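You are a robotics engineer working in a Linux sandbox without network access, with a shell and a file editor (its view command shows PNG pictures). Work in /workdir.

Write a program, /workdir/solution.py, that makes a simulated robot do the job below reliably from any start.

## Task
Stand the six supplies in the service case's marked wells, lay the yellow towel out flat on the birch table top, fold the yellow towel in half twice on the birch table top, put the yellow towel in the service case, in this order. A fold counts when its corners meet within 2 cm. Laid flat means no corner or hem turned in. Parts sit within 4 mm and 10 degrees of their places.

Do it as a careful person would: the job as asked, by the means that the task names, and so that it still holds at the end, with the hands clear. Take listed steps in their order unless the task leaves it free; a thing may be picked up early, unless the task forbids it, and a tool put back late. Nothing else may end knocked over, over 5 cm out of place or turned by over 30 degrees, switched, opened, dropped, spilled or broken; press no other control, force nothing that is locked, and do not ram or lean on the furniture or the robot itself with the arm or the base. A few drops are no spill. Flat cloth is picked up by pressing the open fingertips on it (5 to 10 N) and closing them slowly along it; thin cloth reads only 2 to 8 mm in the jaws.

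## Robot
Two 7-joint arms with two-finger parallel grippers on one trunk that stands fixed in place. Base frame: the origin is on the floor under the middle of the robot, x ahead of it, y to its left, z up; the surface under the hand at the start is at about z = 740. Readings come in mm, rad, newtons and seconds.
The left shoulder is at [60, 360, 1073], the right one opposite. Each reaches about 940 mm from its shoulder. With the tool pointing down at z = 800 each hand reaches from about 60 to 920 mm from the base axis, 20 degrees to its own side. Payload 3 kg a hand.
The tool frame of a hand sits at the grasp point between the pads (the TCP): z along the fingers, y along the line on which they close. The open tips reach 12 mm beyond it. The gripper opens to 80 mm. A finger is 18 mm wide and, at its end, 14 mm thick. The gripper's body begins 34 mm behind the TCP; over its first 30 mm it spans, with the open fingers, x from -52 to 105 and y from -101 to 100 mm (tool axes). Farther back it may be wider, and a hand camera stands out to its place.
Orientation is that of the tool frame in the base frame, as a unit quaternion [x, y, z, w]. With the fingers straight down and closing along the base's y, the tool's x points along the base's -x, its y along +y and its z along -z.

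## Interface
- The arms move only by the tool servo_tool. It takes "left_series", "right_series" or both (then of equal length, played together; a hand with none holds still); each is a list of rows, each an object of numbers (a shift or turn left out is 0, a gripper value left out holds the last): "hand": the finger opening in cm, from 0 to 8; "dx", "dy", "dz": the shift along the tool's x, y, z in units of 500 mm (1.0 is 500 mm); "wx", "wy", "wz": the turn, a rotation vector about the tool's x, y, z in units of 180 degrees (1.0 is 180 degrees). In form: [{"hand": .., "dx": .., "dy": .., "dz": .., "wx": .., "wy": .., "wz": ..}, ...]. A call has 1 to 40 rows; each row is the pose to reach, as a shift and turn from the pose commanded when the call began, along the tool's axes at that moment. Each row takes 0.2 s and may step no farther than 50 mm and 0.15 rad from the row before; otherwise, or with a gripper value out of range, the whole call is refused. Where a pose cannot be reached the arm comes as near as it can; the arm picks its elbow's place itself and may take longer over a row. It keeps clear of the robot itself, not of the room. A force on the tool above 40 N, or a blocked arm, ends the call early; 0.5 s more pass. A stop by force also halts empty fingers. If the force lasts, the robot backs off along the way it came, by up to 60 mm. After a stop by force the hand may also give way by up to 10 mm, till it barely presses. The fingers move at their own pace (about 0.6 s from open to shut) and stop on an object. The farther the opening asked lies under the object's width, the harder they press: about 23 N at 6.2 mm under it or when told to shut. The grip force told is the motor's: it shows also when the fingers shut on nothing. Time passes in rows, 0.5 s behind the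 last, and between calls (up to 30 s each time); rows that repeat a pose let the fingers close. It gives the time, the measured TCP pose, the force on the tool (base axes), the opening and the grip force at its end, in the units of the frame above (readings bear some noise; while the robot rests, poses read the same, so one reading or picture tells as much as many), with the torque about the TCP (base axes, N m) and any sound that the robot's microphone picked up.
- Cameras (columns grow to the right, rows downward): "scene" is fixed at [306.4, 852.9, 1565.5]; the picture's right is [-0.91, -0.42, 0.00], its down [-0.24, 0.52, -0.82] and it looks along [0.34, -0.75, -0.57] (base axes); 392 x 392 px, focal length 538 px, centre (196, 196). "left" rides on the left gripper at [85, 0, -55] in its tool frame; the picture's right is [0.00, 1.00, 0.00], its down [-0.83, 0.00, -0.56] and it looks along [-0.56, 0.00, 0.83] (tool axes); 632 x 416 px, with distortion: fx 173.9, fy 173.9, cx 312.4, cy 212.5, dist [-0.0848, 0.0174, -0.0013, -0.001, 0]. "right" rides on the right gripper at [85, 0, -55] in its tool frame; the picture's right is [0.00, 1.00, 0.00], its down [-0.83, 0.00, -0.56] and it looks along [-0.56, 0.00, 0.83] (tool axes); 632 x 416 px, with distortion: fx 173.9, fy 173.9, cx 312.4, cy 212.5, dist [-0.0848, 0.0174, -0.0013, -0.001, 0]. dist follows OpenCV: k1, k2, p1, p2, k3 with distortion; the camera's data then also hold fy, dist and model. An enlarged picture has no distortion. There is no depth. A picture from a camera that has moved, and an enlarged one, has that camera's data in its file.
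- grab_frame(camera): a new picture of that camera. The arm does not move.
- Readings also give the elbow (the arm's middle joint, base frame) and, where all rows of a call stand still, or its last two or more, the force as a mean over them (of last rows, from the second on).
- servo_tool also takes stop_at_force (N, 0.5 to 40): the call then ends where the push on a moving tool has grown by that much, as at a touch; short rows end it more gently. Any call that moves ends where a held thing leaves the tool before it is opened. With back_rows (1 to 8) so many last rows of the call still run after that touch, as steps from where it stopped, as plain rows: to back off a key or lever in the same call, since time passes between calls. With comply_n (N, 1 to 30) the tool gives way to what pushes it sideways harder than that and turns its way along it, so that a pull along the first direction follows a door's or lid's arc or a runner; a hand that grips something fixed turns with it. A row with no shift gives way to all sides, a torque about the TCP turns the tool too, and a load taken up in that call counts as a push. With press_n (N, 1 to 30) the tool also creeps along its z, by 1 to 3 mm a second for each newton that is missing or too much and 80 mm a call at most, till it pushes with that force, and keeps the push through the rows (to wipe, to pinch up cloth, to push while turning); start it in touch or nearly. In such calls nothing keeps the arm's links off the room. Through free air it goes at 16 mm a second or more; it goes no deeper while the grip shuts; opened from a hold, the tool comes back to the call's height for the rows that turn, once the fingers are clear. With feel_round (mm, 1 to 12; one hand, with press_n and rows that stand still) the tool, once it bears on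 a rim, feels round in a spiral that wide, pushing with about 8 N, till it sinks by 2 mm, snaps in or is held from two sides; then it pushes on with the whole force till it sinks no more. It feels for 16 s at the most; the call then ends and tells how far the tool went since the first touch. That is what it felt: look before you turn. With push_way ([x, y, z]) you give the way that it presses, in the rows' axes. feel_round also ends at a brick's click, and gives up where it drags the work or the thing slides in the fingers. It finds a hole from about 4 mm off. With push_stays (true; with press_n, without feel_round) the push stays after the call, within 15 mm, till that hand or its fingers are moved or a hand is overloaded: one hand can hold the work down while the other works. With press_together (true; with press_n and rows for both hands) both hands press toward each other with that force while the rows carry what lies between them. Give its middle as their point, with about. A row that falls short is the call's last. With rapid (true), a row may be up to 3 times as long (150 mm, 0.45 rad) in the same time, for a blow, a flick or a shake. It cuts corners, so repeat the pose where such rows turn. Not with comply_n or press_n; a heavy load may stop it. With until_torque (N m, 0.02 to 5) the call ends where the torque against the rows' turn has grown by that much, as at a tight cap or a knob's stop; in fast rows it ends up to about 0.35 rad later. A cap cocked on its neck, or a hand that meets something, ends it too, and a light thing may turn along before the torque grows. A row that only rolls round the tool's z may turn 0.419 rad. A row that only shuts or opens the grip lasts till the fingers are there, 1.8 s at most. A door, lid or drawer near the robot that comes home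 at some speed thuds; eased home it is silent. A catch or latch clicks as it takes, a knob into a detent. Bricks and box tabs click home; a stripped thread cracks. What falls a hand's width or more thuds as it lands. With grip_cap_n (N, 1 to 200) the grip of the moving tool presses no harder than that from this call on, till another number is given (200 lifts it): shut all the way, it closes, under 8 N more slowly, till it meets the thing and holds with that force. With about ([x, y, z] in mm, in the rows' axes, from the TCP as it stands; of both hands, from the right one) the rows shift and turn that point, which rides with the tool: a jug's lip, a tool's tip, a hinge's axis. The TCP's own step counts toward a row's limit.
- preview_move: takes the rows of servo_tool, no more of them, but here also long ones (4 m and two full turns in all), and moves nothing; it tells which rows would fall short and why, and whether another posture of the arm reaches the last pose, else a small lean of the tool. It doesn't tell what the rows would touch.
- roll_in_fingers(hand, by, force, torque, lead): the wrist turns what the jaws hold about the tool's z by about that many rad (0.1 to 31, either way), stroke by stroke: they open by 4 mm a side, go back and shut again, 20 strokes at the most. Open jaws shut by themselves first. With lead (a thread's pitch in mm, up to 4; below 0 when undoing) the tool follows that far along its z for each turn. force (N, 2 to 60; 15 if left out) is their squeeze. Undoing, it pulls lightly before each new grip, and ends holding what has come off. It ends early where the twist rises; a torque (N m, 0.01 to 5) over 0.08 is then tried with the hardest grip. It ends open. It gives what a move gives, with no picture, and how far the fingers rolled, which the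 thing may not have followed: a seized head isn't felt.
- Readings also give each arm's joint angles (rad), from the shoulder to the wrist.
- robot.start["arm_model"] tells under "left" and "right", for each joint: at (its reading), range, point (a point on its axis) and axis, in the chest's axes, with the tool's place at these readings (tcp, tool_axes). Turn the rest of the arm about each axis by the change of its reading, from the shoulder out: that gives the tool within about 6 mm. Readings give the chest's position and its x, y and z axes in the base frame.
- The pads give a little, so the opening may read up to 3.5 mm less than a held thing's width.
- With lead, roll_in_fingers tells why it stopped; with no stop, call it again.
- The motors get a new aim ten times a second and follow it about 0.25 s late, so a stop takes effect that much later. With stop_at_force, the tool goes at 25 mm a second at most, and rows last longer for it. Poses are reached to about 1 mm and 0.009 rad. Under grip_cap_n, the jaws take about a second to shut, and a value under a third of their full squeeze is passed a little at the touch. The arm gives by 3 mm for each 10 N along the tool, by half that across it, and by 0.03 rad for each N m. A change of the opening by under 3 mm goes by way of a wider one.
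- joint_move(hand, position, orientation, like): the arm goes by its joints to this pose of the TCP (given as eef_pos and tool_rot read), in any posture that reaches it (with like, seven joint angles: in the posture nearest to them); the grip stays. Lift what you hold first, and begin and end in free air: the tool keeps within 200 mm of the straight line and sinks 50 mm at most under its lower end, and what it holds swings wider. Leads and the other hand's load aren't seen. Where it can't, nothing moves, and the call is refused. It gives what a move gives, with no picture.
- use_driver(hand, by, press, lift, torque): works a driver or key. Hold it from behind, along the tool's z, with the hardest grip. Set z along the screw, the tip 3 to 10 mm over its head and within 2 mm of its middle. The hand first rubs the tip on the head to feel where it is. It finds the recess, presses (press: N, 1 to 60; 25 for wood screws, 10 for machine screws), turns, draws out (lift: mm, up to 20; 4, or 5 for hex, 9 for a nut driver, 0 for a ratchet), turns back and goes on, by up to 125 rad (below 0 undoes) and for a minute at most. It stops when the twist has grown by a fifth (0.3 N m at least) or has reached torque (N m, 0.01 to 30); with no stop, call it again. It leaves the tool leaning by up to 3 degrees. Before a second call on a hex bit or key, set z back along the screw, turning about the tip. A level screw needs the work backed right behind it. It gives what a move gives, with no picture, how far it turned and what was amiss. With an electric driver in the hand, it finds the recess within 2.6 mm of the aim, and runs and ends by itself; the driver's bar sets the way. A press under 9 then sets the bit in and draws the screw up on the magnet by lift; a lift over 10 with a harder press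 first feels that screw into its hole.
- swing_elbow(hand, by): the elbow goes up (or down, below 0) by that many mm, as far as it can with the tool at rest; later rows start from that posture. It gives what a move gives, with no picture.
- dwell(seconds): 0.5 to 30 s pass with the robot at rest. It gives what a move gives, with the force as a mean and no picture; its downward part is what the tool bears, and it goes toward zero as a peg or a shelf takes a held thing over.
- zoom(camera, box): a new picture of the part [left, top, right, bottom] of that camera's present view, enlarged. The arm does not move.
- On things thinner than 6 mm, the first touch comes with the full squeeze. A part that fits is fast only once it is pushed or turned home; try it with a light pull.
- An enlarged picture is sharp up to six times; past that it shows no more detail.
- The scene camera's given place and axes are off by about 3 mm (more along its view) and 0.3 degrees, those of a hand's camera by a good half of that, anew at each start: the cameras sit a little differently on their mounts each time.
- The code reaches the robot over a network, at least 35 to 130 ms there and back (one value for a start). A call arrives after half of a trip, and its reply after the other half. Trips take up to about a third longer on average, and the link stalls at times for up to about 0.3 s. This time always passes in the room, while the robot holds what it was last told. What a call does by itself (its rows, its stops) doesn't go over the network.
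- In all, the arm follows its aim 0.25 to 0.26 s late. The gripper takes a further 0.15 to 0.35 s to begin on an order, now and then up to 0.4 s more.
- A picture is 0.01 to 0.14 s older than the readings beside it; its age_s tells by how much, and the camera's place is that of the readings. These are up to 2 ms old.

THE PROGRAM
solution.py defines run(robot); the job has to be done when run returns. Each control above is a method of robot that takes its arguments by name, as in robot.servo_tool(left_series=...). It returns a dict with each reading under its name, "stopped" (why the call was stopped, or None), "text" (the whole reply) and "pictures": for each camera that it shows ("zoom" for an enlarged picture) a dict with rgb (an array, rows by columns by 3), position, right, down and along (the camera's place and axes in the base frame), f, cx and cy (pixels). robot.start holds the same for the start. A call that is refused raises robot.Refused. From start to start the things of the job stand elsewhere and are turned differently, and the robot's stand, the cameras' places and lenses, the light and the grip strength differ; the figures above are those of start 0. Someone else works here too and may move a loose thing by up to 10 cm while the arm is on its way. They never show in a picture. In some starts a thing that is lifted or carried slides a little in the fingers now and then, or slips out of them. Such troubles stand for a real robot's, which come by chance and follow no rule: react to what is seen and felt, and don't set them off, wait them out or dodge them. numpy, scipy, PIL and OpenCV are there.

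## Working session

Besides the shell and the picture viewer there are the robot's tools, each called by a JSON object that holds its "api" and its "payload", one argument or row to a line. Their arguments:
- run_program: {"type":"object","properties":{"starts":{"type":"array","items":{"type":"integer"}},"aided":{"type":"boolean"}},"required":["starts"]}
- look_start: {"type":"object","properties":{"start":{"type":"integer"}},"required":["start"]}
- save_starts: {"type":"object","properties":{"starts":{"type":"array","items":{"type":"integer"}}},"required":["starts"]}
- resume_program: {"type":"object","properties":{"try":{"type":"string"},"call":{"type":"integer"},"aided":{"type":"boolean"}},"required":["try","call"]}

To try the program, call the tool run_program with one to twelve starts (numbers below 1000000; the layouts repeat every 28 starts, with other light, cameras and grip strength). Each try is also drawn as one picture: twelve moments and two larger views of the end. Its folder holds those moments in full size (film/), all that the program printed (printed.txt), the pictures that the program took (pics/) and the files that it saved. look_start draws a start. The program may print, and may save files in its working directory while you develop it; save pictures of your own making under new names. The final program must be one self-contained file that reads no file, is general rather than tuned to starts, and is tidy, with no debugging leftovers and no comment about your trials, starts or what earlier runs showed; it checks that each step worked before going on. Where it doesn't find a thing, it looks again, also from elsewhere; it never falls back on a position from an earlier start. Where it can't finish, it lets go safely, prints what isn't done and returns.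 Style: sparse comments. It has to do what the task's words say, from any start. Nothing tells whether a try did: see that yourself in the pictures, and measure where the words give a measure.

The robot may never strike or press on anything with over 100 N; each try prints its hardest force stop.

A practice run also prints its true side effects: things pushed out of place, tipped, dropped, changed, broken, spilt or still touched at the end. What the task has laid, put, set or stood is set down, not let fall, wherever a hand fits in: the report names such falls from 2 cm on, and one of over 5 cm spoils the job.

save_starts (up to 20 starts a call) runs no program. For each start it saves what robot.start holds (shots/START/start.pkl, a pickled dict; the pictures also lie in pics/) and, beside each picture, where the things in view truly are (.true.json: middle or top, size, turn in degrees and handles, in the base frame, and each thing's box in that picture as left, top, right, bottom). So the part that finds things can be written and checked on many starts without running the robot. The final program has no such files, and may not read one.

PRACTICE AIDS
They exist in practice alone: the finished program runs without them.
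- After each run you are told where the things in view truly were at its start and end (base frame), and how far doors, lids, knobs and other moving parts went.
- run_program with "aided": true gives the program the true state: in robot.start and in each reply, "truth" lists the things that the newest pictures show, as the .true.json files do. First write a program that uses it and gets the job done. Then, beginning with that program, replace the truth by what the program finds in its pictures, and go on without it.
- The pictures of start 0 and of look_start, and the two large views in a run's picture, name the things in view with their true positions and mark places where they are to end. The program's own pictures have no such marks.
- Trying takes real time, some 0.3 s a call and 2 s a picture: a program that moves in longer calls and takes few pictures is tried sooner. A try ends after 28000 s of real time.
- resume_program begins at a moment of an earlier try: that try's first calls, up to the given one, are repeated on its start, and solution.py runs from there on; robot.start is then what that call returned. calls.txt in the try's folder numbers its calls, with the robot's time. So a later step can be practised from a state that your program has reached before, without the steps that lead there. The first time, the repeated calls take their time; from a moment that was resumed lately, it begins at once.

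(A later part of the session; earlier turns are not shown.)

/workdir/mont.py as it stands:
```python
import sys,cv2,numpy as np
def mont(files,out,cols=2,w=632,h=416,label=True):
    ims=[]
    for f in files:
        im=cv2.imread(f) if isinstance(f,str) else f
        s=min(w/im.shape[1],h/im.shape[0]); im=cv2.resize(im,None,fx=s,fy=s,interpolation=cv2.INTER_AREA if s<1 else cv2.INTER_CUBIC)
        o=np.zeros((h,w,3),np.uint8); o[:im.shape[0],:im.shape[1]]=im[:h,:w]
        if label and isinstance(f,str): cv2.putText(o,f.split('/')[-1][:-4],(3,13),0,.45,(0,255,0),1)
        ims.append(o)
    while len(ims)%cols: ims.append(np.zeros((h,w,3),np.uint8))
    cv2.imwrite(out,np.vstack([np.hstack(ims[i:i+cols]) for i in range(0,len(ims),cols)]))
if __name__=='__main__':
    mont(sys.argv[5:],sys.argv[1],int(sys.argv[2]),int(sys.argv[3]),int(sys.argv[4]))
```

{"api": "run_program", "payload": {
  "starts": [18,19,20,21,22,23,24,25,26,27]
}}

```text
start 18: the program ran to its end; ended at 1076 s after 512 calls; force stops 4, the hardest at 40 N; side effects: none; picture: runs/142_start18/film.png
truly, at the start (base frame, mm): air duster can middle [755.0, 101.0, 789.0], turned 89.0 degrees; screen cleaner bottle middle [826.0, 61.0, 781.0], turned 130.0 degrees; foam swab tube middle [771.0, 303.0, 782.0], turned -30.0 degrees; thermal paste jar middle [833.0, -77.0, 763.0], turned 37.0 degrees; fan oil bottle middle [823.0, 221.0, 773.0], turned 89.0 degrees; solder coil tube middle [777.0, 200.0, 776.0], turned -58.0 degrees; yellow towel middle [564.0, -146.0, 759.0], its own corners [[682.0, -125.0, 745.0], [627.0, -176.0, 741.0], [511.0, -225.0, 744.0], [507.0, -30.0, 742.0]], 28% lying open; birch table top top [661.0, 65.0, 740.0], turned 90.0 degrees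; service case top [621.0, 97.0, 747.0], turned 90.0 degrees; amplifier knob middle [571.0, 355.0, 749.0], turned -65.0 degrees; amplifier knob middle [627.0, 355.0, 749.0], turned -110.0 degrees; fuse cap middle [683.0, 355.0, 753.0], turned -90.0 degrees; tube shield middle [739.0, 355.0, 771.0], turned -90.0 degrees; amplifier knob middle [571.0, 415.0, 749.0], turned -130.0 degrees; amplifier knob middle [627.0, 415.0, 749.0], turned -30.0 degrees; service case middle [621.0, 140.0, 756.0], turned -90.0 degrees
truly, at the end (base frame, mm): air duster can middle [685.0, 258.0, 796.0], turned 98.0 degrees; screen cleaner bottle middle [623.0, 261.0, 788.0], turned 116.0 degrees; foam swab tube middle [685.0, 216.0, 789.0], turned -9.0 degrees; thermal paste jar middle [562.0, 219.0, 770.0], turned 96.0 degrees; fan oil bottle middle [564.0, 260.0, 780.0], turned 69.0 degrees; solder coil tube middle [623.0, 216.0, 783.0], turned -109.0 degrees; yellow towel middle [624.0, 95.0, 751.0], its own corners [[549.0, 19.0, 753.0], [551.0, 17.0, 752.0], [555.0, 16.0, 748.0], [550.0, 22.0, 759.0]], 25% lying open; birch table top top [661.0, 65.0, 740.0], turned 90.0 degrees; service case top [621.0, 97.0, 747.0], turned 90.0 degrees; blue t-shirt middle [506.0, -554.0, 781.0], its own corners (two of the hem, then the upper outer ends) [[370.0, -510.0, 742.0], [506.0, -536.0, 741.0], [420.0, -630.0, 743.0], [436.0, -475.0, 741.0]], the middle of its top edge [645.0, -562.0, 749.0], 13% lying open; tube amplifier chassis middle [641.0, 615.0, 799.0], turned -90.0 degrees; amplifier knob middle [571.0, 415.0, 749.0], turned -130.0 degrees; amplifier knob middle [571.0, 355.0, 749.0], turned -65.0 degrees; amplifier knob middle [627.0, 415.0, 749.0], turned -30.0 degrees;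 amplifier knob middle [627.0, 355.0, 749.0], turned -110.0 degrees; amplifier knob middle [683.0, 415.0, 749.0], turned -80.0 degrees
The supplies stand in their wells.
The towel lies flat.
The towel is folded to 159 by 320 mm.
The towel is folded to 161 by 163 mm.
The folded towel lies in the case; the job is done.

start 19: the program ran to its end; ended at 956 s after 462 calls; force stops 0; side effects: none; picture: runs/142_start19/film.png
truly, at the start (base frame, mm): air duster can middle [767.0, 127.0, 789.0], turned 23.0 degrees; screen cleaner bottle middle [807.0, 0.0, 781.0], turned -109.0 degrees; foam swab tube middle [814.0, 258.0, 782.0], turned -68.0 degrees; thermal paste jar middle [812.0, 63.0, 763.0], turned 15.0 degrees; fan oil bottle middle [828.0, 137.0, 773.0], turned -12.0 degrees; solder coil tube middle [694.0, -135.0, 776.0], turned 36.0 degrees; yellow towel middle [591.0, -241.0, 759.0], its own corners [[709.0, -219.0, 747.0], [663.0, -283.0, 741.0], [566.0, -326.0, 742.0], [528.0, -107.0, 741.0]], 28% lying open; birch table top top [661.0, 15.0, 740.0], turned 90.0 degrees; service case top [621.0, 47.0, 747.0], turned 90.0 degrees; tube shield middle [739.0, 305.0, 771.0], turned -90.0 degrees; fuse cap middle [683.0, 305.0, 753.0], turned -90.0 degrees; amplifier knob middle [627.0, 305.0, 749.0], turned -110.0 degrees; amplifier knob middle [571.0, 305.0, 749.0], turned -65.0 degrees; amplifier knob middle [627.0, 365.0, 749.0], turned -30.0 degrees; amplifier knob middle [571.0, 365.0, 749.0], turned -130.0 degrees; amplifier knob middle [683.0, 365.0, 749.0], turned -80.0 degrees
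truly, at the end (base frame, mm): air duster can middle [686.0, 208.0, 796.0], turned 34.0 degrees; screen cleaner bottle middle [623.0, 209.0, 788.0], turned -79.0 degrees; foam swab tube middle [686.0, 166.0, 789.0], turned -58.0 degrees; thermal paste jar middle [563.0, 168.0, 770.0], turned 64.0 degrees; fan oil bottle middle [564.0, 211.0, 780.0], turned -41.0 degrees; solder coil tube middle [623.0, 166.0, 783.0], turned 56.0 degrees; yellow towel middle [612.0, 52.0, 751.0], its own corners [[533.0, -13.0, 755.0], [528.0, -11.0, 751.0], [528.0, -14.0, 750.0], [530.0, -15.0, 748.0]], 26% lying open; birch table top top [661.0, 15.0, 740.0], turned 90.0 degrees; service case top [621.0, 47.0, 747.0], turned 90.0 degrees; blue t-shirt middle [506.0, -604.0, 781.0], its own corners (two of the hem, then the upper outer ends) [[370.0, -560.0, 742.0], [506.0, -586.0, 741.0], [420.0, -680.0, 743.0], [436.0, -525.0, 741.0]], the middle of its top edge [645.0, -612.0, 749.0], 13% lying open; tube amplifier chassis middle [641.0, 565.0, 799.0], turned -90.0 degrees; amplifier knob middle [571.0, 365.0, 749.0], turned -130.0 degrees; cartridge fuse middle [595.0, 777.0, 760.0], turned 90.0 degrees; amplifier knob middle [627.0, 365.0, 749.0], turned -30.0 degrees; preamp tube middle [649.0, 777.0, 782.0], turned -10.0 degrees; amplifier knob middle [571.0, 305.0, 749.0], turned -65.0 degrees
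The supplies stand in their wells.
The towel lies flat.
The towel is folded to 161 by 320 mm.
The towel is folded to 162 by 163 mm.
The folded towel lies in the case; the job is done.

start 20: the program ran to its end; ended at 923 s after 476 calls; force stops 0; side effects: none; picture: runs/142_start20/film.png
truly, at the start (base frame, mm): air duster can middle [769.0, 142.0, 789.0], turned -20.0 degrees; screen cleaner bottle middle [799.0, -123.0, 781.0], turned 47.0 degrees; foam swab tube middle [804.0, 215.0, 782.0], turned -30.0 degrees; thermal paste jar middle [774.0, 29.0, 763.0], turned -31.0 degrees; fan oil bottle middle [772.0, -47.0, 773.0], turned -109.0 degrees; solder coil tube middle [821.0, -2.0, 776.0], turned 174.0 degrees; yellow towel middle [593.0, -202.0, 761.0], its own corners [[703.0, -183.0, 746.0], [661.0, -227.0, 741.0], [555.0, -290.0, 741.0], [543.0, -90.0, 741.0]], 22% lying open; birch table top top [661.0, 15.0, 740.0], turned 90.0 degrees; service case top [621.0, 47.0, 747.0], turned 90.0 degrees; service case middle [621.0, 90.0, 756.0], turned -90.0 degrees; amplifier knob middle [627.0, 305.0, 749.0], turned -110.0 degrees; amplifier knob middle [571.0, 305.0, 749.0], turned -65.0 degrees; fuse cap middle [683.0, 305.0, 753.0], turned -90.0 degrees; tube shield middle [739.0, 305.0, 771.0], turned -90.0 degrees; amplifier knob middle [627.0, 365.0, 749.0], turned -30.0 degrees; amplifier knob middle [571.0, 365.0, 749.0], turned -130.0 degrees
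truly, at the end (base frame, mm): air duster can middle [685.0, 207.0, 796.0], turned -10.0 degrees; screen cleaner bottle middle [623.0, 211.0, 788.0], turned 43.0 degrees; foam swab tube middle [686.0, 165.0, 789.0], turned -60.0 degrees; thermal paste jar middle [562.0, 168.0, 770.0], turned 20.0 degrees; fan oil bottle middle [562.0, 211.0, 780.0], turned -89.0 degrees; solder coil tube middle [624.0, 166.0, 783.0], turned -146.0 degrees; yellow towel middle [626.0, 37.0, 752.0], its own corners [[553.0, -41.0, 750.0], [553.0, -43.0, 748.0], [558.0, -40.0, 755.0], [550.0, -38.0, 750.0]], 25% lying open; birch table top top [661.0, 15.0, 740.0], turned 90.0 degrees; service case top [621.0, 47.0, 747.0], turned 90.0 degrees; blue t-shirt middle [506.0, -604.0, 781.0], its own corners (two of the hem, then the upper outer ends) [[370.0, -560.0, 742.0], [506.0, -586.0, 741.0], [420.0, -680.0, 743.0], [436.0, -525.0, 741.0]], the middle of its top edge [645.0, -612.0, 749.0], 13% lying open; tube amplifier chassis middle [641.0, 565.0, 799.0], turned -90.0 degrees; amplifier knob middle [571.0, 365.0, 749.0], turned -130.0 degrees; amplifier knob middle [627.0, 365.0, 749.0], turned -30.0 degrees; preamp tube middle [649.0, 777.0, 782.0], turned -10.0 degrees; amplifier knob middle [571.0, 305.0, 749.0], turned -65.0 degrees; power tube middle [703.0, 777.0, 796.0], turned -125.0 degrees
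The supplies stand in their wells.
The towel lies flat.
The towel is folded to 161 by 321 mm.
The towel is folded to 162 by 163 mm.
The folded towel lies in the case; the job is done.

start 21: the program ran to its end; ended at 3633 s after 1508 calls; force stops 11, the hardest at 40 N; side effects: none; picture: runs/142_start21/film.png
truly, at the start (base frame, mm): air duster can middle [780.0, -188.0, 789.0], turned -66.0 degrees; screen cleaner bottle middle [798.0, -250.0, 781.0], turned -94.0 degrees; foam swab tube middle [758.0, -16.0, 782.0], turned -42.0 degrees; thermal paste jar middle [802.0, -304.0, 763.0], turned 58.0 degrees; fan oil bottle middle [762.0, -79.0, 773.0], turned 13.0 degrees; solder coil tube middle [826.0, -3.0, 776.0], turned -109.0 degrees; yellow towel middle [559.0, -451.0, 759.0], its own corners [[680.0, -468.0, 747.0], [618.0, -495.0, 741.0], [524.0, -527.0, 741.0], [504.0, -314.0, 742.0]], 30% lying open; birch table top top [661.0, -235.0, 740.0], turned 90.0 degrees; service case top [621.0, -203.0, 747.0], turned 90.0 degrees; amplifier knob middle [571.0, 55.0, 749.0], turned -65.0 degrees; amplifier knob middle [627.0, 55.0, 749.0], turned -110.0 degrees; service case middle [621.0, -160.0, 756.0], turned -90.0 degrees; fuse cap middle [683.0, 55.0, 753.0], turned -90.0 degrees; tube shield middle [739.0, 55.0, 771.0], turned -90.0 degrees; amplifier knob middle [571.0, 115.0, 749.0], turned -130.0 degrees; amplifier knob middle [627.0, 115.0, 749.0], turned -30.0 degrees
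truly, at the end (base frame, mm): air duster can middle [685.0, -42.0, 796.0], turned -46.0 degrees; screen cleaner bottle middle [623.0, -39.0, 788.0], turned -74.0 degrees; foam swab tube middle [686.0, -83.0, 789.0], turned -32.0 degrees; thermal paste jar middle [562.0, -83.0, 770.0], turned 88.0 degrees; fan oil bottle middle [562.0, -39.0, 780.0], turned -57.0 degrees; solder coil tube middle [622.0, -84.0, 783.0], turned -89.0 degrees; yellow towel middle [411.0, 141.0, 756.0], its own corners [[352.0, -8.0, 749.0], [475.0, 151.0, 741.0], [437.0, 128.0, 743.0], [357.0, 78.0, 741.0]], 28% lying open; birch table top top [661.0, -235.0, 740.0], turned 90.0 degrees; service case top [621.0, -203.0, 747.0], turned 90.0 degrees; cartridge fuse middle [595.0, 527.0, 760.0], turned 90.0 degrees; preamp tube middle [649.0, 527.0, 782.0], turned -10.0 degrees; preamp tube middle [649.0, 633.0, 782.0], turned -50.0 degrees; power tube middle [703.0, 527.0, 796.0], turned -125.0 degrees; tube block middle [676.0, 580.0, 750.0], turned -90.0 degrees; filter capacitor middle [703.0, 633.0, 784.0], turned -60.0 degrees; preamp tube middle [703.0, 580.0, 782.0], turned -90.0 degrees
The supplies stand in their wells.
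Not done: laying the towel flat, folding it twice and putting it in the case (the time ran out).

start 22: the program ran to its end; ended at 734 s after 383 calls; force stops 0; side effects: none; picture: runs/142_start22/film.png
truly, at the start (base frame, mm): air duster can middle [804.0, -3.0, 789.0], turned -85.0 degrees; screen cleaner bottle middle [772.0, -98.0, 781.0], turned -105.0 degrees; foam swab tube middle [813.0, 281.0, 782.0], turned -34.0 degrees; thermal paste jar middle [770.0, 157.0, 763.0], turned 93.0 degrees; fan oil bottle middle [796.0, 229.0, 773.0], turned 8.0 degrees; solder coil tube middle [795.0, 111.0, 776.0], turned -74.0 degrees; yellow towel middle [599.0, -149.0, 760.0], its own corners [[711.0, -104.0, 746.0], [684.0, -168.0, 741.0], [582.0, -243.0, 741.0], [511.0, -55.0, 741.0]], 24% lying open; birch table top top [661.0, 65.0, 740.0], turned 90.0 degrees; service case top [621.0, 97.0, 747.0], turned 90.0 degrees; service case middle [621.0, 140.0, 756.0], turned -90.0 degrees; amplifier knob middle [627.0, 355.0, 749.0], turned -110.0 degrees; amplifier knob middle [571.0, 355.0, 749.0], turned -65.0 degrees; fuse cap middle [683.0, 355.0, 753.0], turned -90.0 degrees; tube shield middle [739.0, 355.0, 771.0], turned -90.0 degrees; amplifier knob middle [627.0, 415.0, 749.0], turned -30.0 degrees; amplifier knob middle [571.0, 415.0, 749.0], turned -130.0 degrees
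truly, at the end (base frame, mm): air duster can middle [686.0, 259.0, 796.0], turned -95.0 degrees; screen cleaner bottle middle [623.0, 261.0, 788.0], turned -95.0 degrees; foam swab tube middle [686.0, 215.0, 789.0], turned -64.0 degrees; thermal paste jar middle [562.0, 219.0, 770.0], turned 173.0 degrees; fan oil bottle middle [563.0, 260.0, 780.0], turned -2.0 degrees; solder coil tube middle [623.0, 217.0, 783.0], turned 36.0 degrees; yellow towel middle [617.0, 101.0, 751.0], its own corners [[538.0, 31.0, 748.0], [551.0, 28.0, 760.0], [534.0, 31.0, 751.0], [536.0, 30.0, 750.0]], 26% lying open; birch table top top [661.0, 65.0, 740.0], turned 90.0 degrees; service case top [621.0, 97.0, 747.0], turned 90.0 degrees; blue t-shirt middle [506.0, -554.0, 781.0], its own corners (two of the hem, then the upper outer ends) [[370.0, -510.0, 742.0], [506.0, -536.0, 741.0], [420.0, -630.0, 743.0], [436.0, -475.0, 741.0]], the middle of its top edge [645.0, -562.0, 749.0], 13% lying open; tube amplifier chassis middle [641.0, 615.0, 799.0], turned -90.0 degrees; amplifier knob middle [571.0, 415.0, 749.0], turned -130.0 degrees; amplifier knob middle [571.0, 355.0, 749.0], turned -65.0 degrees; amplifier knob middle [627.0, 415.0, 749.0], turned -30.0 degrees; amplifier knob middle [627.0, 355.0, 749.0], turned -110.0 degrees; amplifier knob middle [683.0, 415.0, 749.0], turned -80.0 degrees
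The supplies stand in their wells.
The towel lies flat.
The towel is folded to 160 by 318 mm.
The towel is folded to 162 by 163 mm.
The folded towel lies in the case; the job is done.

start 23: the program ran to its end; ended at 3505 s after 1623 calls; force stops 7, the hardest at 40 N; side effects: none; picture: runs/142_start23/film.png
truly, at the start (base frame, mm): air duster can middle [815.0, -100.0, 789.0], turned 30.0 degrees; screen cleaner bottle middle [768.0, 86.0, 781.0], turned 50.0 degrees; foam swab tube middle [787.0, 289.0, 782.0], turned -12.0 degrees; thermal paste jar middle [764.0, 195.0, 763.0], turned 71.0 degrees; fan oil bottle middle [814.0, 195.0, 773.0], turned 164.0 degrees; solder coil tube middle [760.0, 139.0, 776.0], turned -80.0 degrees; yellow towel middle [620.0, -184.0, 759.0], its own corners [[739.0, -162.0, 747.0], [679.0, -211.0, 741.0], [577.0, -261.0, 741.0], [552.0, -70.0, 741.0]], 26% lying open; birch table top top [661.0, 65.0, 740.0], turned 90.0 degrees; service case top [621.0, 97.0, 747.0], turned 90.0 degrees; amplifier knob middle [571.0, 355.0, 749.0], turned -65.0 degrees; service case middle [621.0, 140.0, 756.0], turned -90.0 degrees; amplifier knob middle [627.0, 355.0, 749.0], turned -110.0 degrees; amplifier knob middle [571.0, 415.0, 749.0], turned -130.0 degrees; amplifier knob middle [627.0, 415.0, 749.0], turned -30.0 degrees; fuse cap middle [683.0, 355.0, 753.0], turned -90.0 degrees; tube shield middle [739.0, 355.0, 771.0], turned -90.0 degrees
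truly, at the end (base frame, mm): air duster can middle [684.0, 259.0, 796.0], turned 119.0 degrees; screen cleaner bottle middle [622.0, 261.0, 788.0], turned 60.0 degrees; foam swab tube middle [686.0, 216.0, 789.0], turned -42.0 degrees; thermal paste jar middle [563.0, 218.0, 770.0], turned -139.0 degrees; fan oil bottle middle [563.0, 261.0, 780.0], turned 154.0 degrees; solder coil tube middle [622.0, 216.0, 783.0], turned -140.0 degrees; yellow towel middle [628.0, 89.0, 751.0], its own corners [[552.0, 15.0, 749.0], [558.0, 26.0, 751.0], [557.0, 19.0, 765.0], [553.0, 14.0, 748.0]], 26% lying open; birch table top top [661.0, 65.0, 740.0], turned 90.0 degrees; service case top [620.0, 98.0, 747.0], turned 90.0 degrees; blue t-shirt middle [506.0, -554.0, 781.0], its own corners (two of the hem, then the upper outer ends) [[370.0, -510.0, 742.0], [506.0, -536.0, 741.0], [420.0, -630.0, 743.0], [436.0, -475.0, 741.0]], the middle of its top edge [645.0, -562.0, 749.0], 13% lying open; tube amplifier chassis middle [641.0, 615.0, 799.0], turned -90.0 degrees; amplifier knob middle [571.0, 415.0, 749.0], turned -130.0 degrees; amplifier knob middle [571.0, 355.0, 749.0], turned -65.0 degrees; amplifier knob middle [627.0, 415.0, 749.0], turned -30.0 degrees; amplifier knob middle [627.0, 355.0, 749.0], turned -110.0 degrees; amplifier knob middle [683.0, 415.0, 749.0], turned -80.0 degrees
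The supplies stand in their wells.
The towel lies flat.
The towel is folded to 160 by 318 mm.
The fold is not neat, so the towel is laid out again.
The towel lies flat.
The towel is folded to 161 by 318 mm.
The fold is not neat, so the towel is laid out again.
The towel lies flat.
The towel is folded to 160 by 320 mm.
The fold is not neat, so the towel is laid out again.
The towel lies flat.
The towel is folded to 160 by 320 mm.
The towel is folded to 161 by 162 mm.
The towel lies flat.
The towel is folded to 161 by 322 mm.
The towel is folded to 162 by 162 mm.
The folded towel lies in the case; the job is done.

start 24: the program ran to its end; ended at 841 s after 420 calls; force stops 2, the hardest at 40 N; side effects: none; picture: runs/142_start24/film.png
truly, at the start (base frame, mm): air duster can middle [788.0, 81.0, 789.0], turned 2.0 degrees; screen cleaner bottle middle [777.0, 3.0, 781.0], turned -177.0 degrees; foam swab tube middle [769.0, 260.0, 782.0], turned -27.0 degrees; thermal paste jar middle [825.0, 261.0, 763.0], turned 0.0 degrees; fan oil bottle middle [763.0, -113.0, 773.0], turned 59.0 degrees; solder coil tube middle [757.0, 208.0, 776.0], turned 26.0 degrees; yellow towel middle [578.0, -149.0, 760.0], its own corners [[702.0, -132.0, 743.0], [647.0, -180.0, 741.0], [538.0, -219.0, 741.0], [529.0, -24.0, 742.0]], 28% lying open; birch table top top [661.0, 65.0, 740.0], turned 90.0 degrees; service case top [621.0, 97.0, 747.0], turned 90.0 degrees; service case middle [621.0, 140.0, 756.0], turned -90.0 degrees; tube shield middle [739.0, 355.0, 771.0], turned -90.0 degrees; amplifier knob middle [627.0, 355.0, 749.0], turned -110.0 degrees; fuse cap middle [683.0, 355.0, 753.0], turned -90.0 degrees; amplifier knob middle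 [571.0, 355.0, 749.0], turned -65.0 degrees; tube shield middle [795.0, 355.0, 771.0], turned -90.0 degrees; amplifier knob middle [627.0, 415.0, 749.0], turned -30.0 degrees
truly, at the end (base frame, mm): air duster can middle [686.0, 258.0, 796.0], turned 11.0 degrees; screen cleaner bottle middle [624.0, 261.0, 788.0], turned 173.0 degrees; foam swab tube middle [685.0, 216.0, 789.0], turned -58.0 degrees; thermal paste jar middle [564.0, 217.0, 770.0], turned 0.0 degrees; fan oil bottle middle [563.0, 261.0, 780.0], turned 69.0 degrees; solder coil tube middle [623.0, 216.0, 783.0], turned -24.0 degrees; yellow towel middle [610.0, 104.0, 751.0], its own corners [[530.0, 36.0, 748.0], [533.0, 42.0, 758.0], [525.0, 41.0, 755.0], [526.0, 37.0, 751.0]], 26% lying open; birch table top top [661.0, 65.0, 740.0], turned 90.0 degrees; service case top [621.0, 97.0, 747.0], turned 90.0 degrees; blue t-shirt middle [506.0, -554.0, 781.0], its own corners (two of the hem, then the upper outer ends) [[370.0, -510.0, 742.0], [506.0, -536.0, 741.0], [420.0, -630.0, 743.0], [436.0, -475.0, 741.0]], the middle of its top edge [645.0, -562.0, 749.0], 13% lying open; tube amplifier chassis middle [641.0, 615.0, 799.0], turned -90.0 degrees; amplifier knob middle [571.0, 415.0, 749.0], turned -130.0 degrees; amplifier knob middle [571.0, 355.0, 749.0], turned -65.0 degrees; amplifier knob middle [627.0, 415.0, 749.0], turned -30.0 degrees; amplifier knob middle [627.0, 355.0, 749.0], turned -110.0 degrees; amplifier knob middle [683.0, 415.0, 749.0], turned -80.0 degrees
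The supplies stand in their wells.
The towel lies flat.
The towel is folded to 160 by 321 mm.
The towel is folded to 162 by 162 mm.
The folded towel lies in the case; the job is done.

start 25: the program ran to its end; ended at 2581 s after 1136 calls; force stops 4, the hardest at 40 N; side effects: none; picture: runs/142_start25/film.png
truly, at the start (base frame, mm): air duster can middle [768.0, 225.0, 789.0], turned -167.0 degrees; screen cleaner bottle middle [761.0, 162.0, 781.0], turned 25.0 degrees; foam swab tube middle [775.0, 312.0, 782.0], turned -13.0 degrees; thermal paste jar middle [787.0, 77.0, 763.0], turned -37.0 degrees; fan oil bottle middle [820.0, 141.0, 773.0], turned 10.0 degrees; solder coil tube middle [832.0, 252.0, 776.0], turned 122.0 degrees; yellow towel middle [591.0, -175.0, 764.0], its own corners [[693.0, -142.0, 748.0], [655.0, -195.0, 741.0], [574.0, -258.0, 741.0], [530.0, -61.0, 744.0]], 19% lying open; birch table top top [661.0, 65.0, 740.0], turned 90.0 degrees; service case top [621.0, 97.0, 747.0], turned 90.0 degrees; service case middle [621.0, 140.0, 756.0], turned -90.0 degrees; tube shield middle [739.0, 355.0, 771.0], turned -90.0 degrees; amplifier knob middle [627.0, 355.0, 749.0], turned -110.0 degrees; amplifier knob middle [571.0, 355.0, 749.0], turned -65.0 degrees; fuse cap middle [683.0, 355.0, 753.0], turned -90.0 degrees; amplifier knob middle [627.0, 415.0, 749.0], turned -30.0 degrees; amplifier knob middle [571.0, 415.0, 749.0], turned -130.0 degrees
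truly, at the end (base frame, mm): air duster can middle [685.0, 257.0, 796.0], turned -167.0 degrees; screen cleaner bottle middle [623.0, 261.0, 788.0], turned 36.0 degrees; foam swab tube middle [684.0, 217.0, 789.0], turned 9.0 degrees; thermal paste jar middle [562.0, 217.0, 770.0], turned 21.0 degrees; fan oil bottle middle [562.0, 260.0, 780.0], turned 10.0 degrees; solder coil tube middle [622.0, 215.0, 783.0], turned -138.0 degrees; yellow towel middle [624.0, 89.0, 752.0], its own corners [[551.0, 12.0, 752.0], [563.0, 10.0, 753.0], [552.0, 7.0, 748.0], [553.0, 11.0, 750.0]], 26% lying open; birch table top top [661.0, 65.0, 740.0], turned 90.0 degrees; service case top [621.0, 96.0, 747.0], turned 90.0 degrees; blue t-shirt middle [506.0, -554.0, 781.0], its own corners (two of the hem, then the upper outer ends) [[370.0, -510.0, 742.0], [506.0, -536.0, 741.0], [420.0, -630.0, 743.0], [436.0, -475.0, 741.0]], the middle of its top edge [645.0, -562.0, 749.0], 13% lying open; tube amplifier chassis middle [641.0, 615.0, 799.0], turned -90.0 degrees; amplifier knob middle [571.0, 415.0, 749.0], turned -130.0 degrees; amplifier knob middle [571.0, 355.0, 749.0], turned -65.0 degrees; amplifier knob middle [627.0, 415.0, 749.0], turned -30.0 degrees; amplifier knob middle [627.0, 355.0, 749.0], turned -110.0 degrees; amplifier knob middle [683.0, 415.0, 749.0], turned -80.0 degrees
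The supplies stand in their wells.
The towel lies flat.
The fold is not neat, so the towel is laid out again.
The towel lies flat.
The towel is folded to 160 by 320 mm.
The towel is folded to 161 by 162 mm.
The folded towel lies in the case; the job is done.

start 26: the program ran to its end; ended at 1040 s after 499 calls; force stops 0; side effects: none; picture: runs/142_start26/film.png
truly, at the start (base frame, mm): air duster can middle [819.0, 152.0, 789.0], turned -100.0 degrees; screen cleaner bottle middle [825.0, -4.0, 781.0], turned -74.0 degrees; foam swab tube middle [804.0, 300.0, 782.0], turned -45.0 degrees; thermal paste jar middle [820.0, 59.0, 763.0], turned -51.0 degrees; fan oil bottle middle [794.0, 223.0, 773.0], turned -160.0 degrees; solder coil tube middle [806.0, -54.0, 776.0], turned -92.0 degrees; yellow towel middle [546.0, -146.0, 760.0], its own corners [[667.0, -110.0, 747.0], [617.0, -184.0, 741.0], [494.0, -227.0, 741.0], [468.0, -14.0, 743.0]], 27% lying open; birch table top top [661.0, 65.0, 740.0], turned 90.0 degrees; service case top [621.0, 97.0, 747.0], turned 90.0 degrees; service case middle [621.0, 140.0, 756.0], turned -90.0 degrees; amplifier knob middle [571.0, 355.0, 749.0], turned -65.0 degrees; amplifier knob middle [627.0, 355.0, 749.0], turned -110.0 degrees; fuse cap middle [683.0, 355.0, 753.0], turned -90.0 degrees; tube shield middle [739.0, 355.0, 771.0], turned -90.0 degrees; amplifier knob middle [571.0, 415.0, 749.0], turned -130.0 degrees; amplifier knob middle [627.0, 415.0, 749.0], turned -30.0 degrees
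truly, at the end (base frame, mm): air duster can middle [684.0, 257.0, 796.0], turned -90.0 degrees; screen cleaner bottle middle [623.0, 261.0, 788.0], turned -34.0 degrees; foam swab tube middle [686.0, 215.0, 789.0], turned -55.0 degrees; thermal paste jar middle [563.0, 216.0, 770.0], turned -29.0 degrees; fan oil bottle middle [564.0, 260.0, 780.0], turned -169.0 degrees; solder coil tube middle [624.0, 216.0, 783.0], turned -62.0 degrees; yellow towel middle [626.0, 87.0, 752.0], its own corners [[556.0, 5.0, 752.0], [555.0, 6.0, 750.0], [564.0, 3.0, 749.0], [562.0, 5.0, 754.0]], 24% lying open; birch table top top [661.0, 65.0, 740.0], turned 90.0 degrees; service case top [621.0, 97.0, 747.0], turned 90.0 degrees; blue t-shirt middle [506.0, -554.0, 781.0], its own corners (two of the hem, then the upper outer ends) [[370.0, -510.0, 742.0], [506.0, -536.0, 741.0], [420.0, -630.0, 743.0], [436.0, -475.0, 741.0]], the middle of its top edge [645.0, -562.0, 749.0], 13% lying open; tube amplifier chassis middle [641.0, 615.0, 799.0], turned -90.0 degrees; amplifier knob middle [571.0, 415.0, 749.0], turned -130.0 degrees; amplifier knob middle [571.0, 355.0, 749.0], turned -65.0 degrees; amplifier knob middle [627.0, 415.0, 749.0], turned -30.0 degrees; amplifier knob middle [627.0, 355.0, 749.0], turned -110.0 degrees; amplifier knob middle [683.0, 415.0, 749.0], turned -80.0 degrees
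The supplies stand in their wells.
The towel lies flat.
The towel is folded to 160 by 321 mm.
The towel is folded to 162 by 163 mm.
The folded towel lies in the case; the job is done.

start 27: the program ran to its end; ended at 1017 s after 553 calls; force stops 0; side effects: none; picture: runs/142_start27/film.png
truly, at the start (base frame, mm): air duster can middle [795.0, 11.0, 789.0], turned -137.0 degrees; screen cleaner bottle middle [776.0, 243.0, 781.0], turned -59.0 degrees; foam swab tube middle [795.0, 350.0, 782.0], turned -3.0 degrees; thermal paste jar middle [768.0, 71.0, 763.0], turned -100.0 degrees; fan oil bottle middle [794.0, 168.0, 773.0], turned -138.0 degrees; solder coil tube middle [774.0, 120.0, 776.0], turned -87.0 degrees; yellow towel middle [593.0, -163.0, 759.0], its own corners [[716.0, -164.0, 745.0], [662.0, -203.0, 741.0], [565.0, -246.0, 741.0], [522.0, -32.0, 741.0]], 30% lying open; birch table top top [661.0, 115.0, 740.0], turned 90.0 degrees; service case top [621.0, 147.0, 747.0], turned 90.0 degrees; amplifier knob middle [571.0, 405.0, 749.0], turned -65.0 degrees; amplifier knob middle [627.0, 405.0, 749.0], turned -110.0 degrees; amplifier knob middle [571.0, 465.0, 749.0], turned -130.0 degrees; service case middle [621.0, 190.0, 756.0], turned -90.0 degrees; fuse cap middle [683.0, 405.0, 753.0], turned -90.0 degrees; amplifier knob middle [627.0, 465.0, 749.0], turned -30.0 degrees; tube shield middle [739.0, 405.0, 771.0], turned -90.0 degrees
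truly, at the end (base frame, mm): air duster can middle [686.0, 308.0, 796.0], turned -117.0 degrees; screen cleaner bottle middle [622.0, 310.0, 788.0], turned -28.0 degrees; foam swab tube middle [686.0, 266.0, 789.0], turned 16.0 degrees; thermal paste jar middle [564.0, 267.0, 770.0], turned -59.0 degrees; fan oil bottle middle [563.0, 311.0, 780.0], turned -128.0 degrees; solder coil tube middle [624.0, 267.0, 783.0], turned -59.0 degrees; yellow towel middle [622.0, 142.0, 751.0], its own corners [[548.0, 70.0, 750.0], [547.0, 66.0, 748.0], [553.0, 66.0, 755.0], [545.0, 65.0, 752.0]], 25% lying open; birch table top top [661.0, 115.0, 740.0], turned 90.0 degrees; service case top [621.0, 147.0, 747.0], turned 90.0 degrees; blue t-shirt middle [506.0, -504.0, 781.0], its own corners (two of the hem, then the upper outer ends) [[370.0, -460.0, 742.0], [506.0, -486.0, 741.0], [420.0, -580.0, 743.0], [436.0, -425.0, 741.0]], the middle of its top edge [645.0, -512.0, 749.0], 13% lying open; amplifier knob middle [571.0, 465.0, 749.0], turned -130.0 degrees; amplifier knob middle [571.0, 405.0, 749.0], turned -65.0 degrees; tube amplifier chassis middle [641.0, 665.0, 799.0], turned -90.0 degrees; amplifier knob middle [627.0, 465.0, 749.0], turned -30.0 degrees; amplifier knob middle [627.0, 405.0, 749.0], turned -110.0 degrees; amplifier knob middle [683.0, 465.0, 749.0], turned -80.0 degrees
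The supplies stand in their wells.
The towel lies flat.
The towel is folded to 160 by 321 mm.
The towel is folded to 163 by 164 mm.
The folded towel lies in the case; the job is done.
```

```bash
cd /workdir && cp solution.py solution_142.py && cp -r src src_142; cat zs.py; ls runs/142_start21 runs/142_start21/pics | head -40; ls runs/142_start21/pics | wc -l; sed -n 150,175p runs/142_start21/calls.txt | cut -c1-200
```

```text
import sys,glob,os,re
# zs.py cols w h run:start:call,call ...  -> montage of the zoom at/before that call
def zoom_at(r,s,c):
    d=f'runs/{r}_start{s}'
    z=sorted(glob.glob(d+'/pics/*_zoom.png'),key=lambda f:int(os.path.basename(f).split('_')[0]))
    n=[int(re.match(r'\s*(\d+)',l)[1]) for l in open(d+'/calls.txt') if 'zoom' in l and re.match(r'\s*(\d+)',l)]
    return [f for f,k in zip(z[::-1],n[::-1]) if k<=int(c)][0]
if __name__=='__main__':
    fs=[zoom_at(*a.split(':')[:2],c) for a in sys.argv[4:] for c in a.split(':')[2].split(',')]
    os.system(f'python3 mont.py v/a.png {" ".join(sys.argv[1:4])} '+' '.join(fs))
runs/142_start21:
calls.txt
film
film.png
pics
printed.txt
solution.py

runs/142_start21/pics:
000_left.json
000_left.png
000_right.json
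000_right.png
000_scene.json
000_scene.png
002_zoom.json
002_zoom.png
003_zoom.json
003_zoom.png
007_zoom.json
007_zoom.png
013_zoom.json
013_zoom.png
016_zoom.json
016_zoom.png
019_zoom.json
019_zoom.png
021_zoom.json
021_zoom.png
034_zoom.json
034_zoom.png
046_zoom.json
046_zoom.png
048_zoom.json
048_zoom.png
061_zoom.json
061_zoom.png
073_zoom.json
073_zoom.png
075_zoom.json
506
150 221.2 s zoom
151 226.6 s servo_tool
152 230.2 s servo_tool
153 230.3 s zoom
154 233.8 s servo_tool
155 233.9 s zoom
156 234.0 s zoom
157 236.8 s servo_tool
158 243.2 s servo_tool
159 244.0 s servo_tool
160 244.1 s zoom
161 246.6 s servo_tool
162 247.9 s servo_tool
163 249.5 s servo_tool
164 251.5 s servo_tool
165 253.1 s servo_tool
166 255.3 s servo_tool
167 256.9 s servo_tool
168 262.0 s servo_tool
169 264.0 s servo_tool
170 267.8 s servo_tool
171 273.4 s servo_tool
172 277.4 s servo_tool
173 277.4 s zoom
174 281.9 s servo_tool
175 282.8 s servo_tool
```

View /workdir/runs/142_start21/film.png

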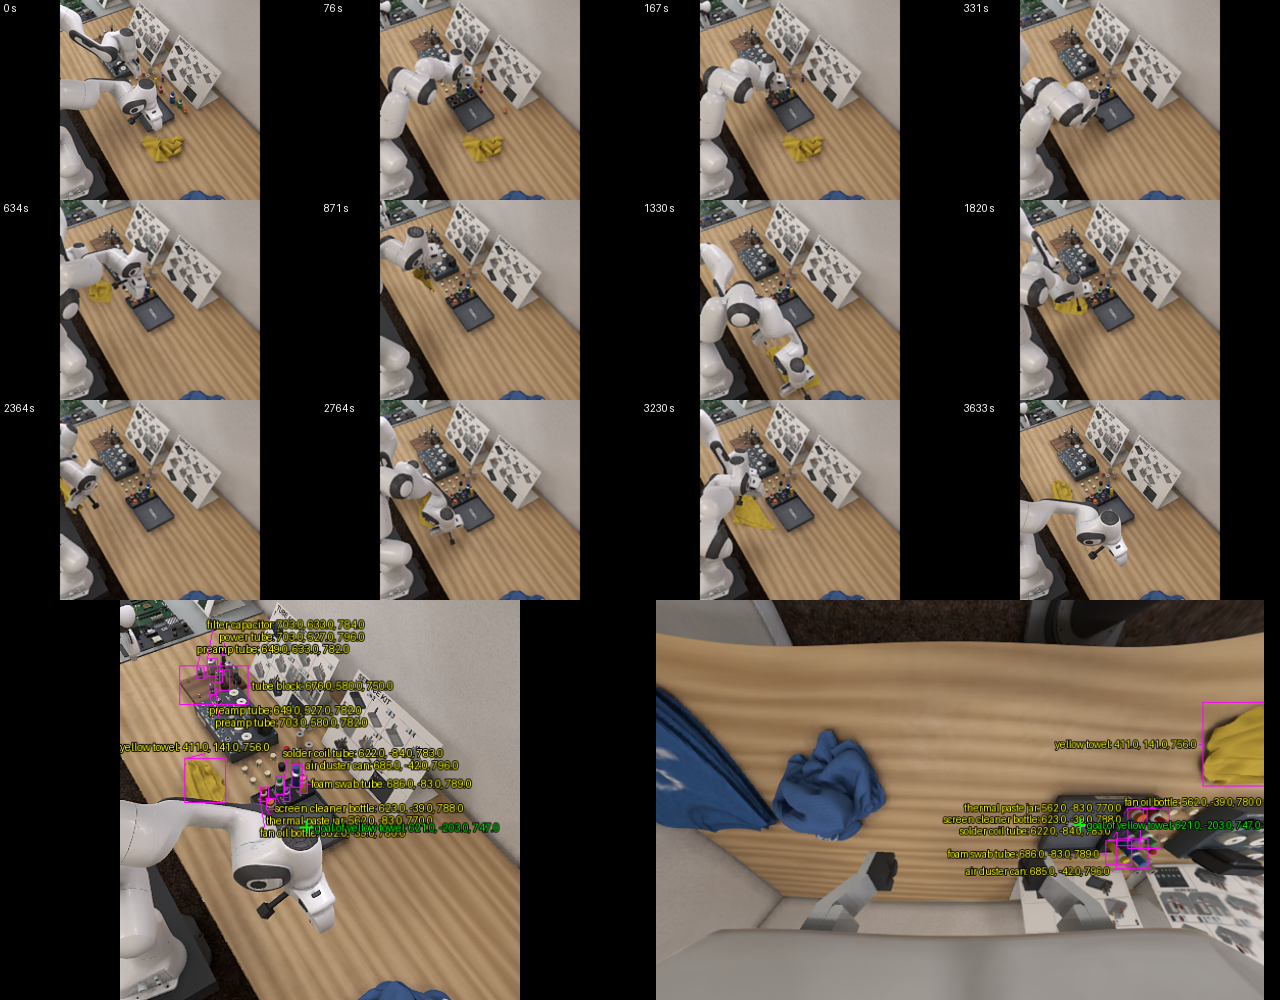

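```bash
cd /workdir && cat src/e_outline.py && cat src/b_vision.py
```

```text
TOWEL = 313.0
Hold = namedtuple("Hold", "tip inward worth")


def yellow(view):
    return view.tint[..., 1] - view.tint[..., 0] > 0.55


class Outline:
    """The rim of the largest yellow patch as it lies on the table: counter-clockwise, a point each millimetre."""

    def __init__(self, view, z=TABLE + 2):
        rims = cv2.findContours(np.uint8(yellow(view)), cv2.RETR_EXTERNAL, cv2.CHAIN_APPROX_NONE)[0]
        pixels = max(rims, key=cv2.contourArea, default=np.zeros((1, 1, 2)))[:, 0]
        self.view = view
        self.whole = pixels.min() > 0 and (pixels.max(0) + 1 < view.rgb.shape[1::-1]).all()
        rim = view.on_plane(ndimage.gaussian_filter1d(np.float32(pixels), 0.8, 0, mode="wrap"), z)[:, :2]
        run = np.cumsum(norm(rim - np.roll(rim, 1, 0)))
        self.points = np.column_stack([np.interp(np.arange(max(run[-1], 1)), run, c) for c in rim.T])
        self.area = cv2.contourArea(np.float32(self.points))
        self.middle = (self.points.min(0) + self.points.max(0)) / 2
        self.radius = abs(self.points - self.middle).max()

    def bend(self, span):
        """The rim's turn at each point in degrees, between chords of that length."""
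        p = self.points @ [1, 1j]
        return np.degrees(np.angle((np.roll(p, -span) - p) * np.conj(p - np.roll(p, span))))

    def corners(self):
        """Points that jut out; a true corner is sharp and keeps its right angle, where a fold is rounded."""
        fine, middle, wide = (self.bend(span) for span in (4, 12, 35))
        peaks = np.flatnonzero((middle > 20) & (middle == ndimage.maximum_filter1d(middle, 25, mode="wrap")))
        sharp = ndimage.maximum_filter1d(fine, 5, mode="wrap")
        worth = ramp(sharp, 25, 65) * ramp(abs(middle - 90), 50, 15) * ramp(abs(wide - 92), 60, 18)
        along = unit(np.roll(self.points, -35, 0) - np.roll(self.points, 35, 0))
        return [Hold(self.points[k], vec(-along[k, 1], along[k, 0]), worth[k]) for k in peaks]

    def farthest(self, outward):
        reach = self.points @ outward
        return Hold(self.points[reach > reach.max() - 1.5].mean(0) + 0.7 * outward, -outward, 1.0)

    def point(self, outward):
        """The corner that juts out farthest this way."""
        tip = self.farthest(outward).tip
        return Hold(tip, unit(self.points[norm(self.points - tip) < 55].mean(0) - tip), 1.0)

    def hem(self, tip, way):
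        """The rim's direction from a corner, on the side that leads most nearly this way."""
        rim = np.roll(self.points, -norm(self.points - tip).argmin(), 0)
        along = max(unit(rim[[55, -55]] - rim[[8, -8]]), key=lambda chord: chord @ way)
        return along if along @ way > 0.8 else way

    def polygon(self):
        """Indices of the three or four rim points that span the most area, counter-clockwise."""
        marks = np.unique((self.points @ toward(np.arange(0, 360, 15))).argmax(0))
        best = np.array(max(itertools.combinations(marks, min(4, len(marks))),
                            key=lambda four: cv2.contourArea(np.float32(self.points[list(four)]))))
        sides = unit(np.roll(self.points[best], -1, 0) - self.points[best])
        return best[(sides * np.roll(sides, 1, 0)).sum(1) < 0.85]

    def vertices(self):
        """The polygon's points; their worth tells how well the rim there shows a flat, square corner."""
        marks, near, wide = self.polygon(), ndimage.maximum_filter1d(self.bend(12), 7, mode="wrap"), self.bend(35)
        tips = self.points[marks]
        inward = unit(unit(np.roll(tips, 1, 0) - tips) + unit(np.roll(tips, -1, 0) - tips))
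        worth = 1 - np.maximum(abs(near[marks] - 86) / 44, abs(wide[marks] - 88) / 32)
        return [Hold(*parts) for parts in zip(tips, inward, worth)]

    def dents(self):
        """Where a side falls back from the line between its corners."""
        marks = self.polygon()
        for first, last in zip(marks, np.roll(marks, -1)):
            side = np.roll(self.points, -first, 0)[:(last - first) % len(self.points)]
            inward = toward(heading(side[-1] - side[0]) + 90)
            depth = (side - side[0]) @ inward
            if depth.max() > 15:
                yield Hold(side[depth.argmax()], inward, 0.0)

    def narrowest(self, depth):
        """The shortest line that runs this far behind a side."""
        marks = self.polygon()
        return norm(np.roll(self.points, depth, 0)[marks] - np.roll(self.points, -depth, 0)[np.roll(marks, -1)]).min()

    def size(self):
        """Width and length of the smallest rectangle around it."""
        return np.sort(cv2.minAreaRect(np.float32(self.points))[1])

    def side(self, outward):
        """The middle of the side that faces this way."""
        tips = self.points[self.polygon()]
        along = max(unit(np.roll(tips, -1, 0) - tips), key=lambda a: vec(a[1], -a[0]) @ outward)
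        inward = vec(-along[1], along[0])
        band = self.points[self.points @ inward < (self.points @ inward).min() + 35]
        run = band @ along
        half = (run.min() + run.max()) / 2
        return Hold(half * along + (band[abs(run - half) < 30] @ inward).mean() * inward, inward, np.ptp(run))

    def setback(self):
        """How far the top layer falls short of the near right corner; its shadow shows where it ends."""
        local, corner = grid(vec(25, 25), 35, 0.5), Frame(self.farthest(toward(225)).tip, heading(-self.side(vec(1, 0)).inward))
        light = self.view.read(self.view.rgb[..., :2].sum(2) * np.float32(yellow(self.view)), lifted(corner(local), TABLE + 2))
        lit = ndimage.gaussian_filter(light, 1) > 0.92 * np.median(light[80:, 80:])
        parts, _ = ndimage.label(ndimage.binary_opening(lit, np.ones((9, 9))))
        return (local[parts == np.bincount(parts[parts > 0], minlength=2).argmax()] @ toward(45)).min()


LENS = np.array([85.0, 0.0, -55.0])
LENS_AXES = np.array([[0.0, 1.0, 0.0], [-0.826, 0.0, -0.563], [-0.563, 0.0, 0.826]])
WOOD_TINT = np.array([0.2, 0.34])
PADS_SEEN = np.array([0.4, 29.5, 105.65])


def ramp(value, low, high):
    return np.clip((value - low) / (high - low), 0, 1)


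def grid(centre, half, step):
    """Points of a square raster; the first index runs along x."""
    ticks = np.arange(-half, half + step / 2, step)
    return np.stack(np.meshgrid(ticks, ticks, indexing="ij"), -1) + centre[:2]


def lifted(xy, z):
    return np.concatenate([xy, np.full(np.shape(xy)[:-1] + (1,), float(z))], -1)


def tint_of(rgb):
    level = np.log(rgb.astype(np.float32) + 4)
    return level[..., :2] - level[..., 1:]


class View:
    """An undistorted picture with its camera."""

    def __init__(self, picture, offset, cast):
        self.rgb = np.asarray(picture["rgb"])
        self.axes = np.array([picture["right"], picture["down"], picture["along"]], float)
        self.origin = picture["position"] + offset @ self.axes
        self.f, self.middle = picture["f"], vec(picture["cx"], picture["cy"]) - 0.5
        self.tint = tint_of(cv2.GaussianBlur(self.rgb, (0, 0), 0.8)) - np.float32(cast)

    def project(self, points):
        q = (points - self.origin) @ self.axes.T
        return self.middle + self.f * q[..., :2] / np.maximum(q[..., 2:], 1)

    def on_plane(self, pixels, z):
        ray = lifted((np.asarray(pixels, float) - self.middle) / self.f, 1) @ self.axes
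        return self.origin + ray * (z - self.origin[2]) / ray[..., 2:]

    def read(self, image, points, outside=0.0):
        pixels = self.project(points)
        return ndimage.map_coordinates(image, [pixels[..., 1], pixels[..., 0]], order=1, cval=outside)

    def likeness(self, tint, pale=False):
        """How far each pixel has this colour; yellow and orange must match more closely, being near the wood's."""
        along, across = self.tint @ unit(tint), self.tint @ unit([-tint[1], tint[0]])
        stray = np.degrees(np.abs(np.arctan2(across, along)))
        width, least = (12, 0.35 if pale else 0.55) if min(tint) > 0.18 else (25, 0.37)
        return ramp(along / norm(tint), least - 0.15, least + 0.15) * ramp(stray, width + 4, width - 4)

    def bare(self):
        """Pixels that show the bare birch."""
        red = self.rgb[..., 0]
        wood = (norm(self.tint - WOOD_TINT) < 0.18) | ((red > 248) & (abs(self.tint[..., 1] - 0.3) < 0.18))
        return np.float32(wood & (red > 0.4 * np.percentile(red, 85)))


def blobs(mask, count, least=25):
    """The pixels (column, row) of the largest patches."""
    _, labels, stats, _ = cv2.connectedComponentsWithStats(np.uint8(mask))
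    largest = 1 + np.argsort(-stats[1:, 4])[:count]
    return [np.argwhere(labels == k)[:, ::-1] for k in largest if stats[k, 4] >= least]


class Eyes:
    def __init__(self, rig):
        self.rig = rig
        self.offset = {h: np.zeros(3) for h in HANDS}
        self.cast = {h: np.zeros(2) for h in HANDS}

    def snap(self, hand, low, high):
        """An enlarged picture between two corners, given as slopes from the optical axis."""
        lens = self.rig.robot.start["pictures"][hand]
        size = vec(np.shape(lens["rgb"])[1::-1])
        low, high = (vec(lens["cx"], lens["cy"]) + lens["f"] * vec(corner) for corner in (low, high))
        low = np.clip(low, 0, size - 40)
        box = vec(low, np.clip(high, low + 40, size))
        reply = self.rig.robot.zoom(camera=hand, box=[int(b) for b in box])
        return View(reply["pictures"]["zoom"], self.offset[hand], self.cast[hand])

    def look(self, hand, point, radius):
        p, r = self.rig.pose(hand)
        q = LENS_AXES @ (r.T @ (point - p) - LENS)
        slope, half = np.arctan2(q[:2], q[2]), np.arctan2(radius, np.hypot(q[:2], q[2]))
        return self.snap(hand, *np.tan(np.clip([slope - half, slope + half], -1.2, 1.2)))

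    def look_from(self, hand, eye, yaw, point, radius, alone=True):
        """Brings the camera to eye, or as near as it reaches, with the point in view above the fingers."""
        for _ in range(30):
            to = point - eye
            r = ori(yaw, np.clip(np.degrees(np.arctan2(to[:2] @ toward(yaw), -to[2])) - 20, -35, 25))
            if stretch(hand, eye - r @ LENS, r) < 690:
                break
            eye = eye + vec(15 * unit(SHOULDER[hand][:2] - eye[:2]), 0)
        if alone:
            self.rig.park(OTHER[hand])
        self.rig.travel(hand, eye - r @ LENS, r, 80)
        return self.look(hand, point, radius)

    def calibrate(self, hand):
        """Over bare table: the colour cast from the wood, the camera's seat from the open fingertips."""
        view = self.snap(hand, (-0.55, -0.2), (0.55, 0.5))
        u, v = np.meshgrid(np.arange(0.28, 0.5, 0.0005), np.arange(0.18, 0.4, 0.0005))
        inner, top = [], []
        for side in (-1, 1):
            red = view.read(np.float32(view.rgb[..., 0]), view.origin + 100 * np.dstack([side * u, v, u * 0 + 1]) @ view.axes)
            dark, light = np.percentile(red, [5, 70])
            parts, _ = ndimage.label(red < (dark + light) / 2)
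            pad = parts == np.bincount(parts[parts > 0], minlength=2).argmax()
            if light < 1.6 * dark or pad[0].any() or pad[:, 0].any():
                return False
            inner.append(u[0, np.argmax(pad.sum(0) > 30)])
            top.append(v[np.argmax(pad.sum(1) > 50), 0])
        depth = self.rig.gap(hand) / sum(inner)
        offset = PADS_SEEN - depth * vec((inner[1] - inner[0]) / 2, np.mean(top), 1)
        cast = np.median(view.tint[:len(view.tint) // 2].reshape(-1, 2), 0) - WOOD_TINT
        log('calib', hand, offset.round(2), cast.round(2))
        if norm(offset) > 15 or norm(cast) > 0.25:
            return False
        self.offset[hand], self.cast[hand] = offset, self.cast[hand] + cast
        return True
```

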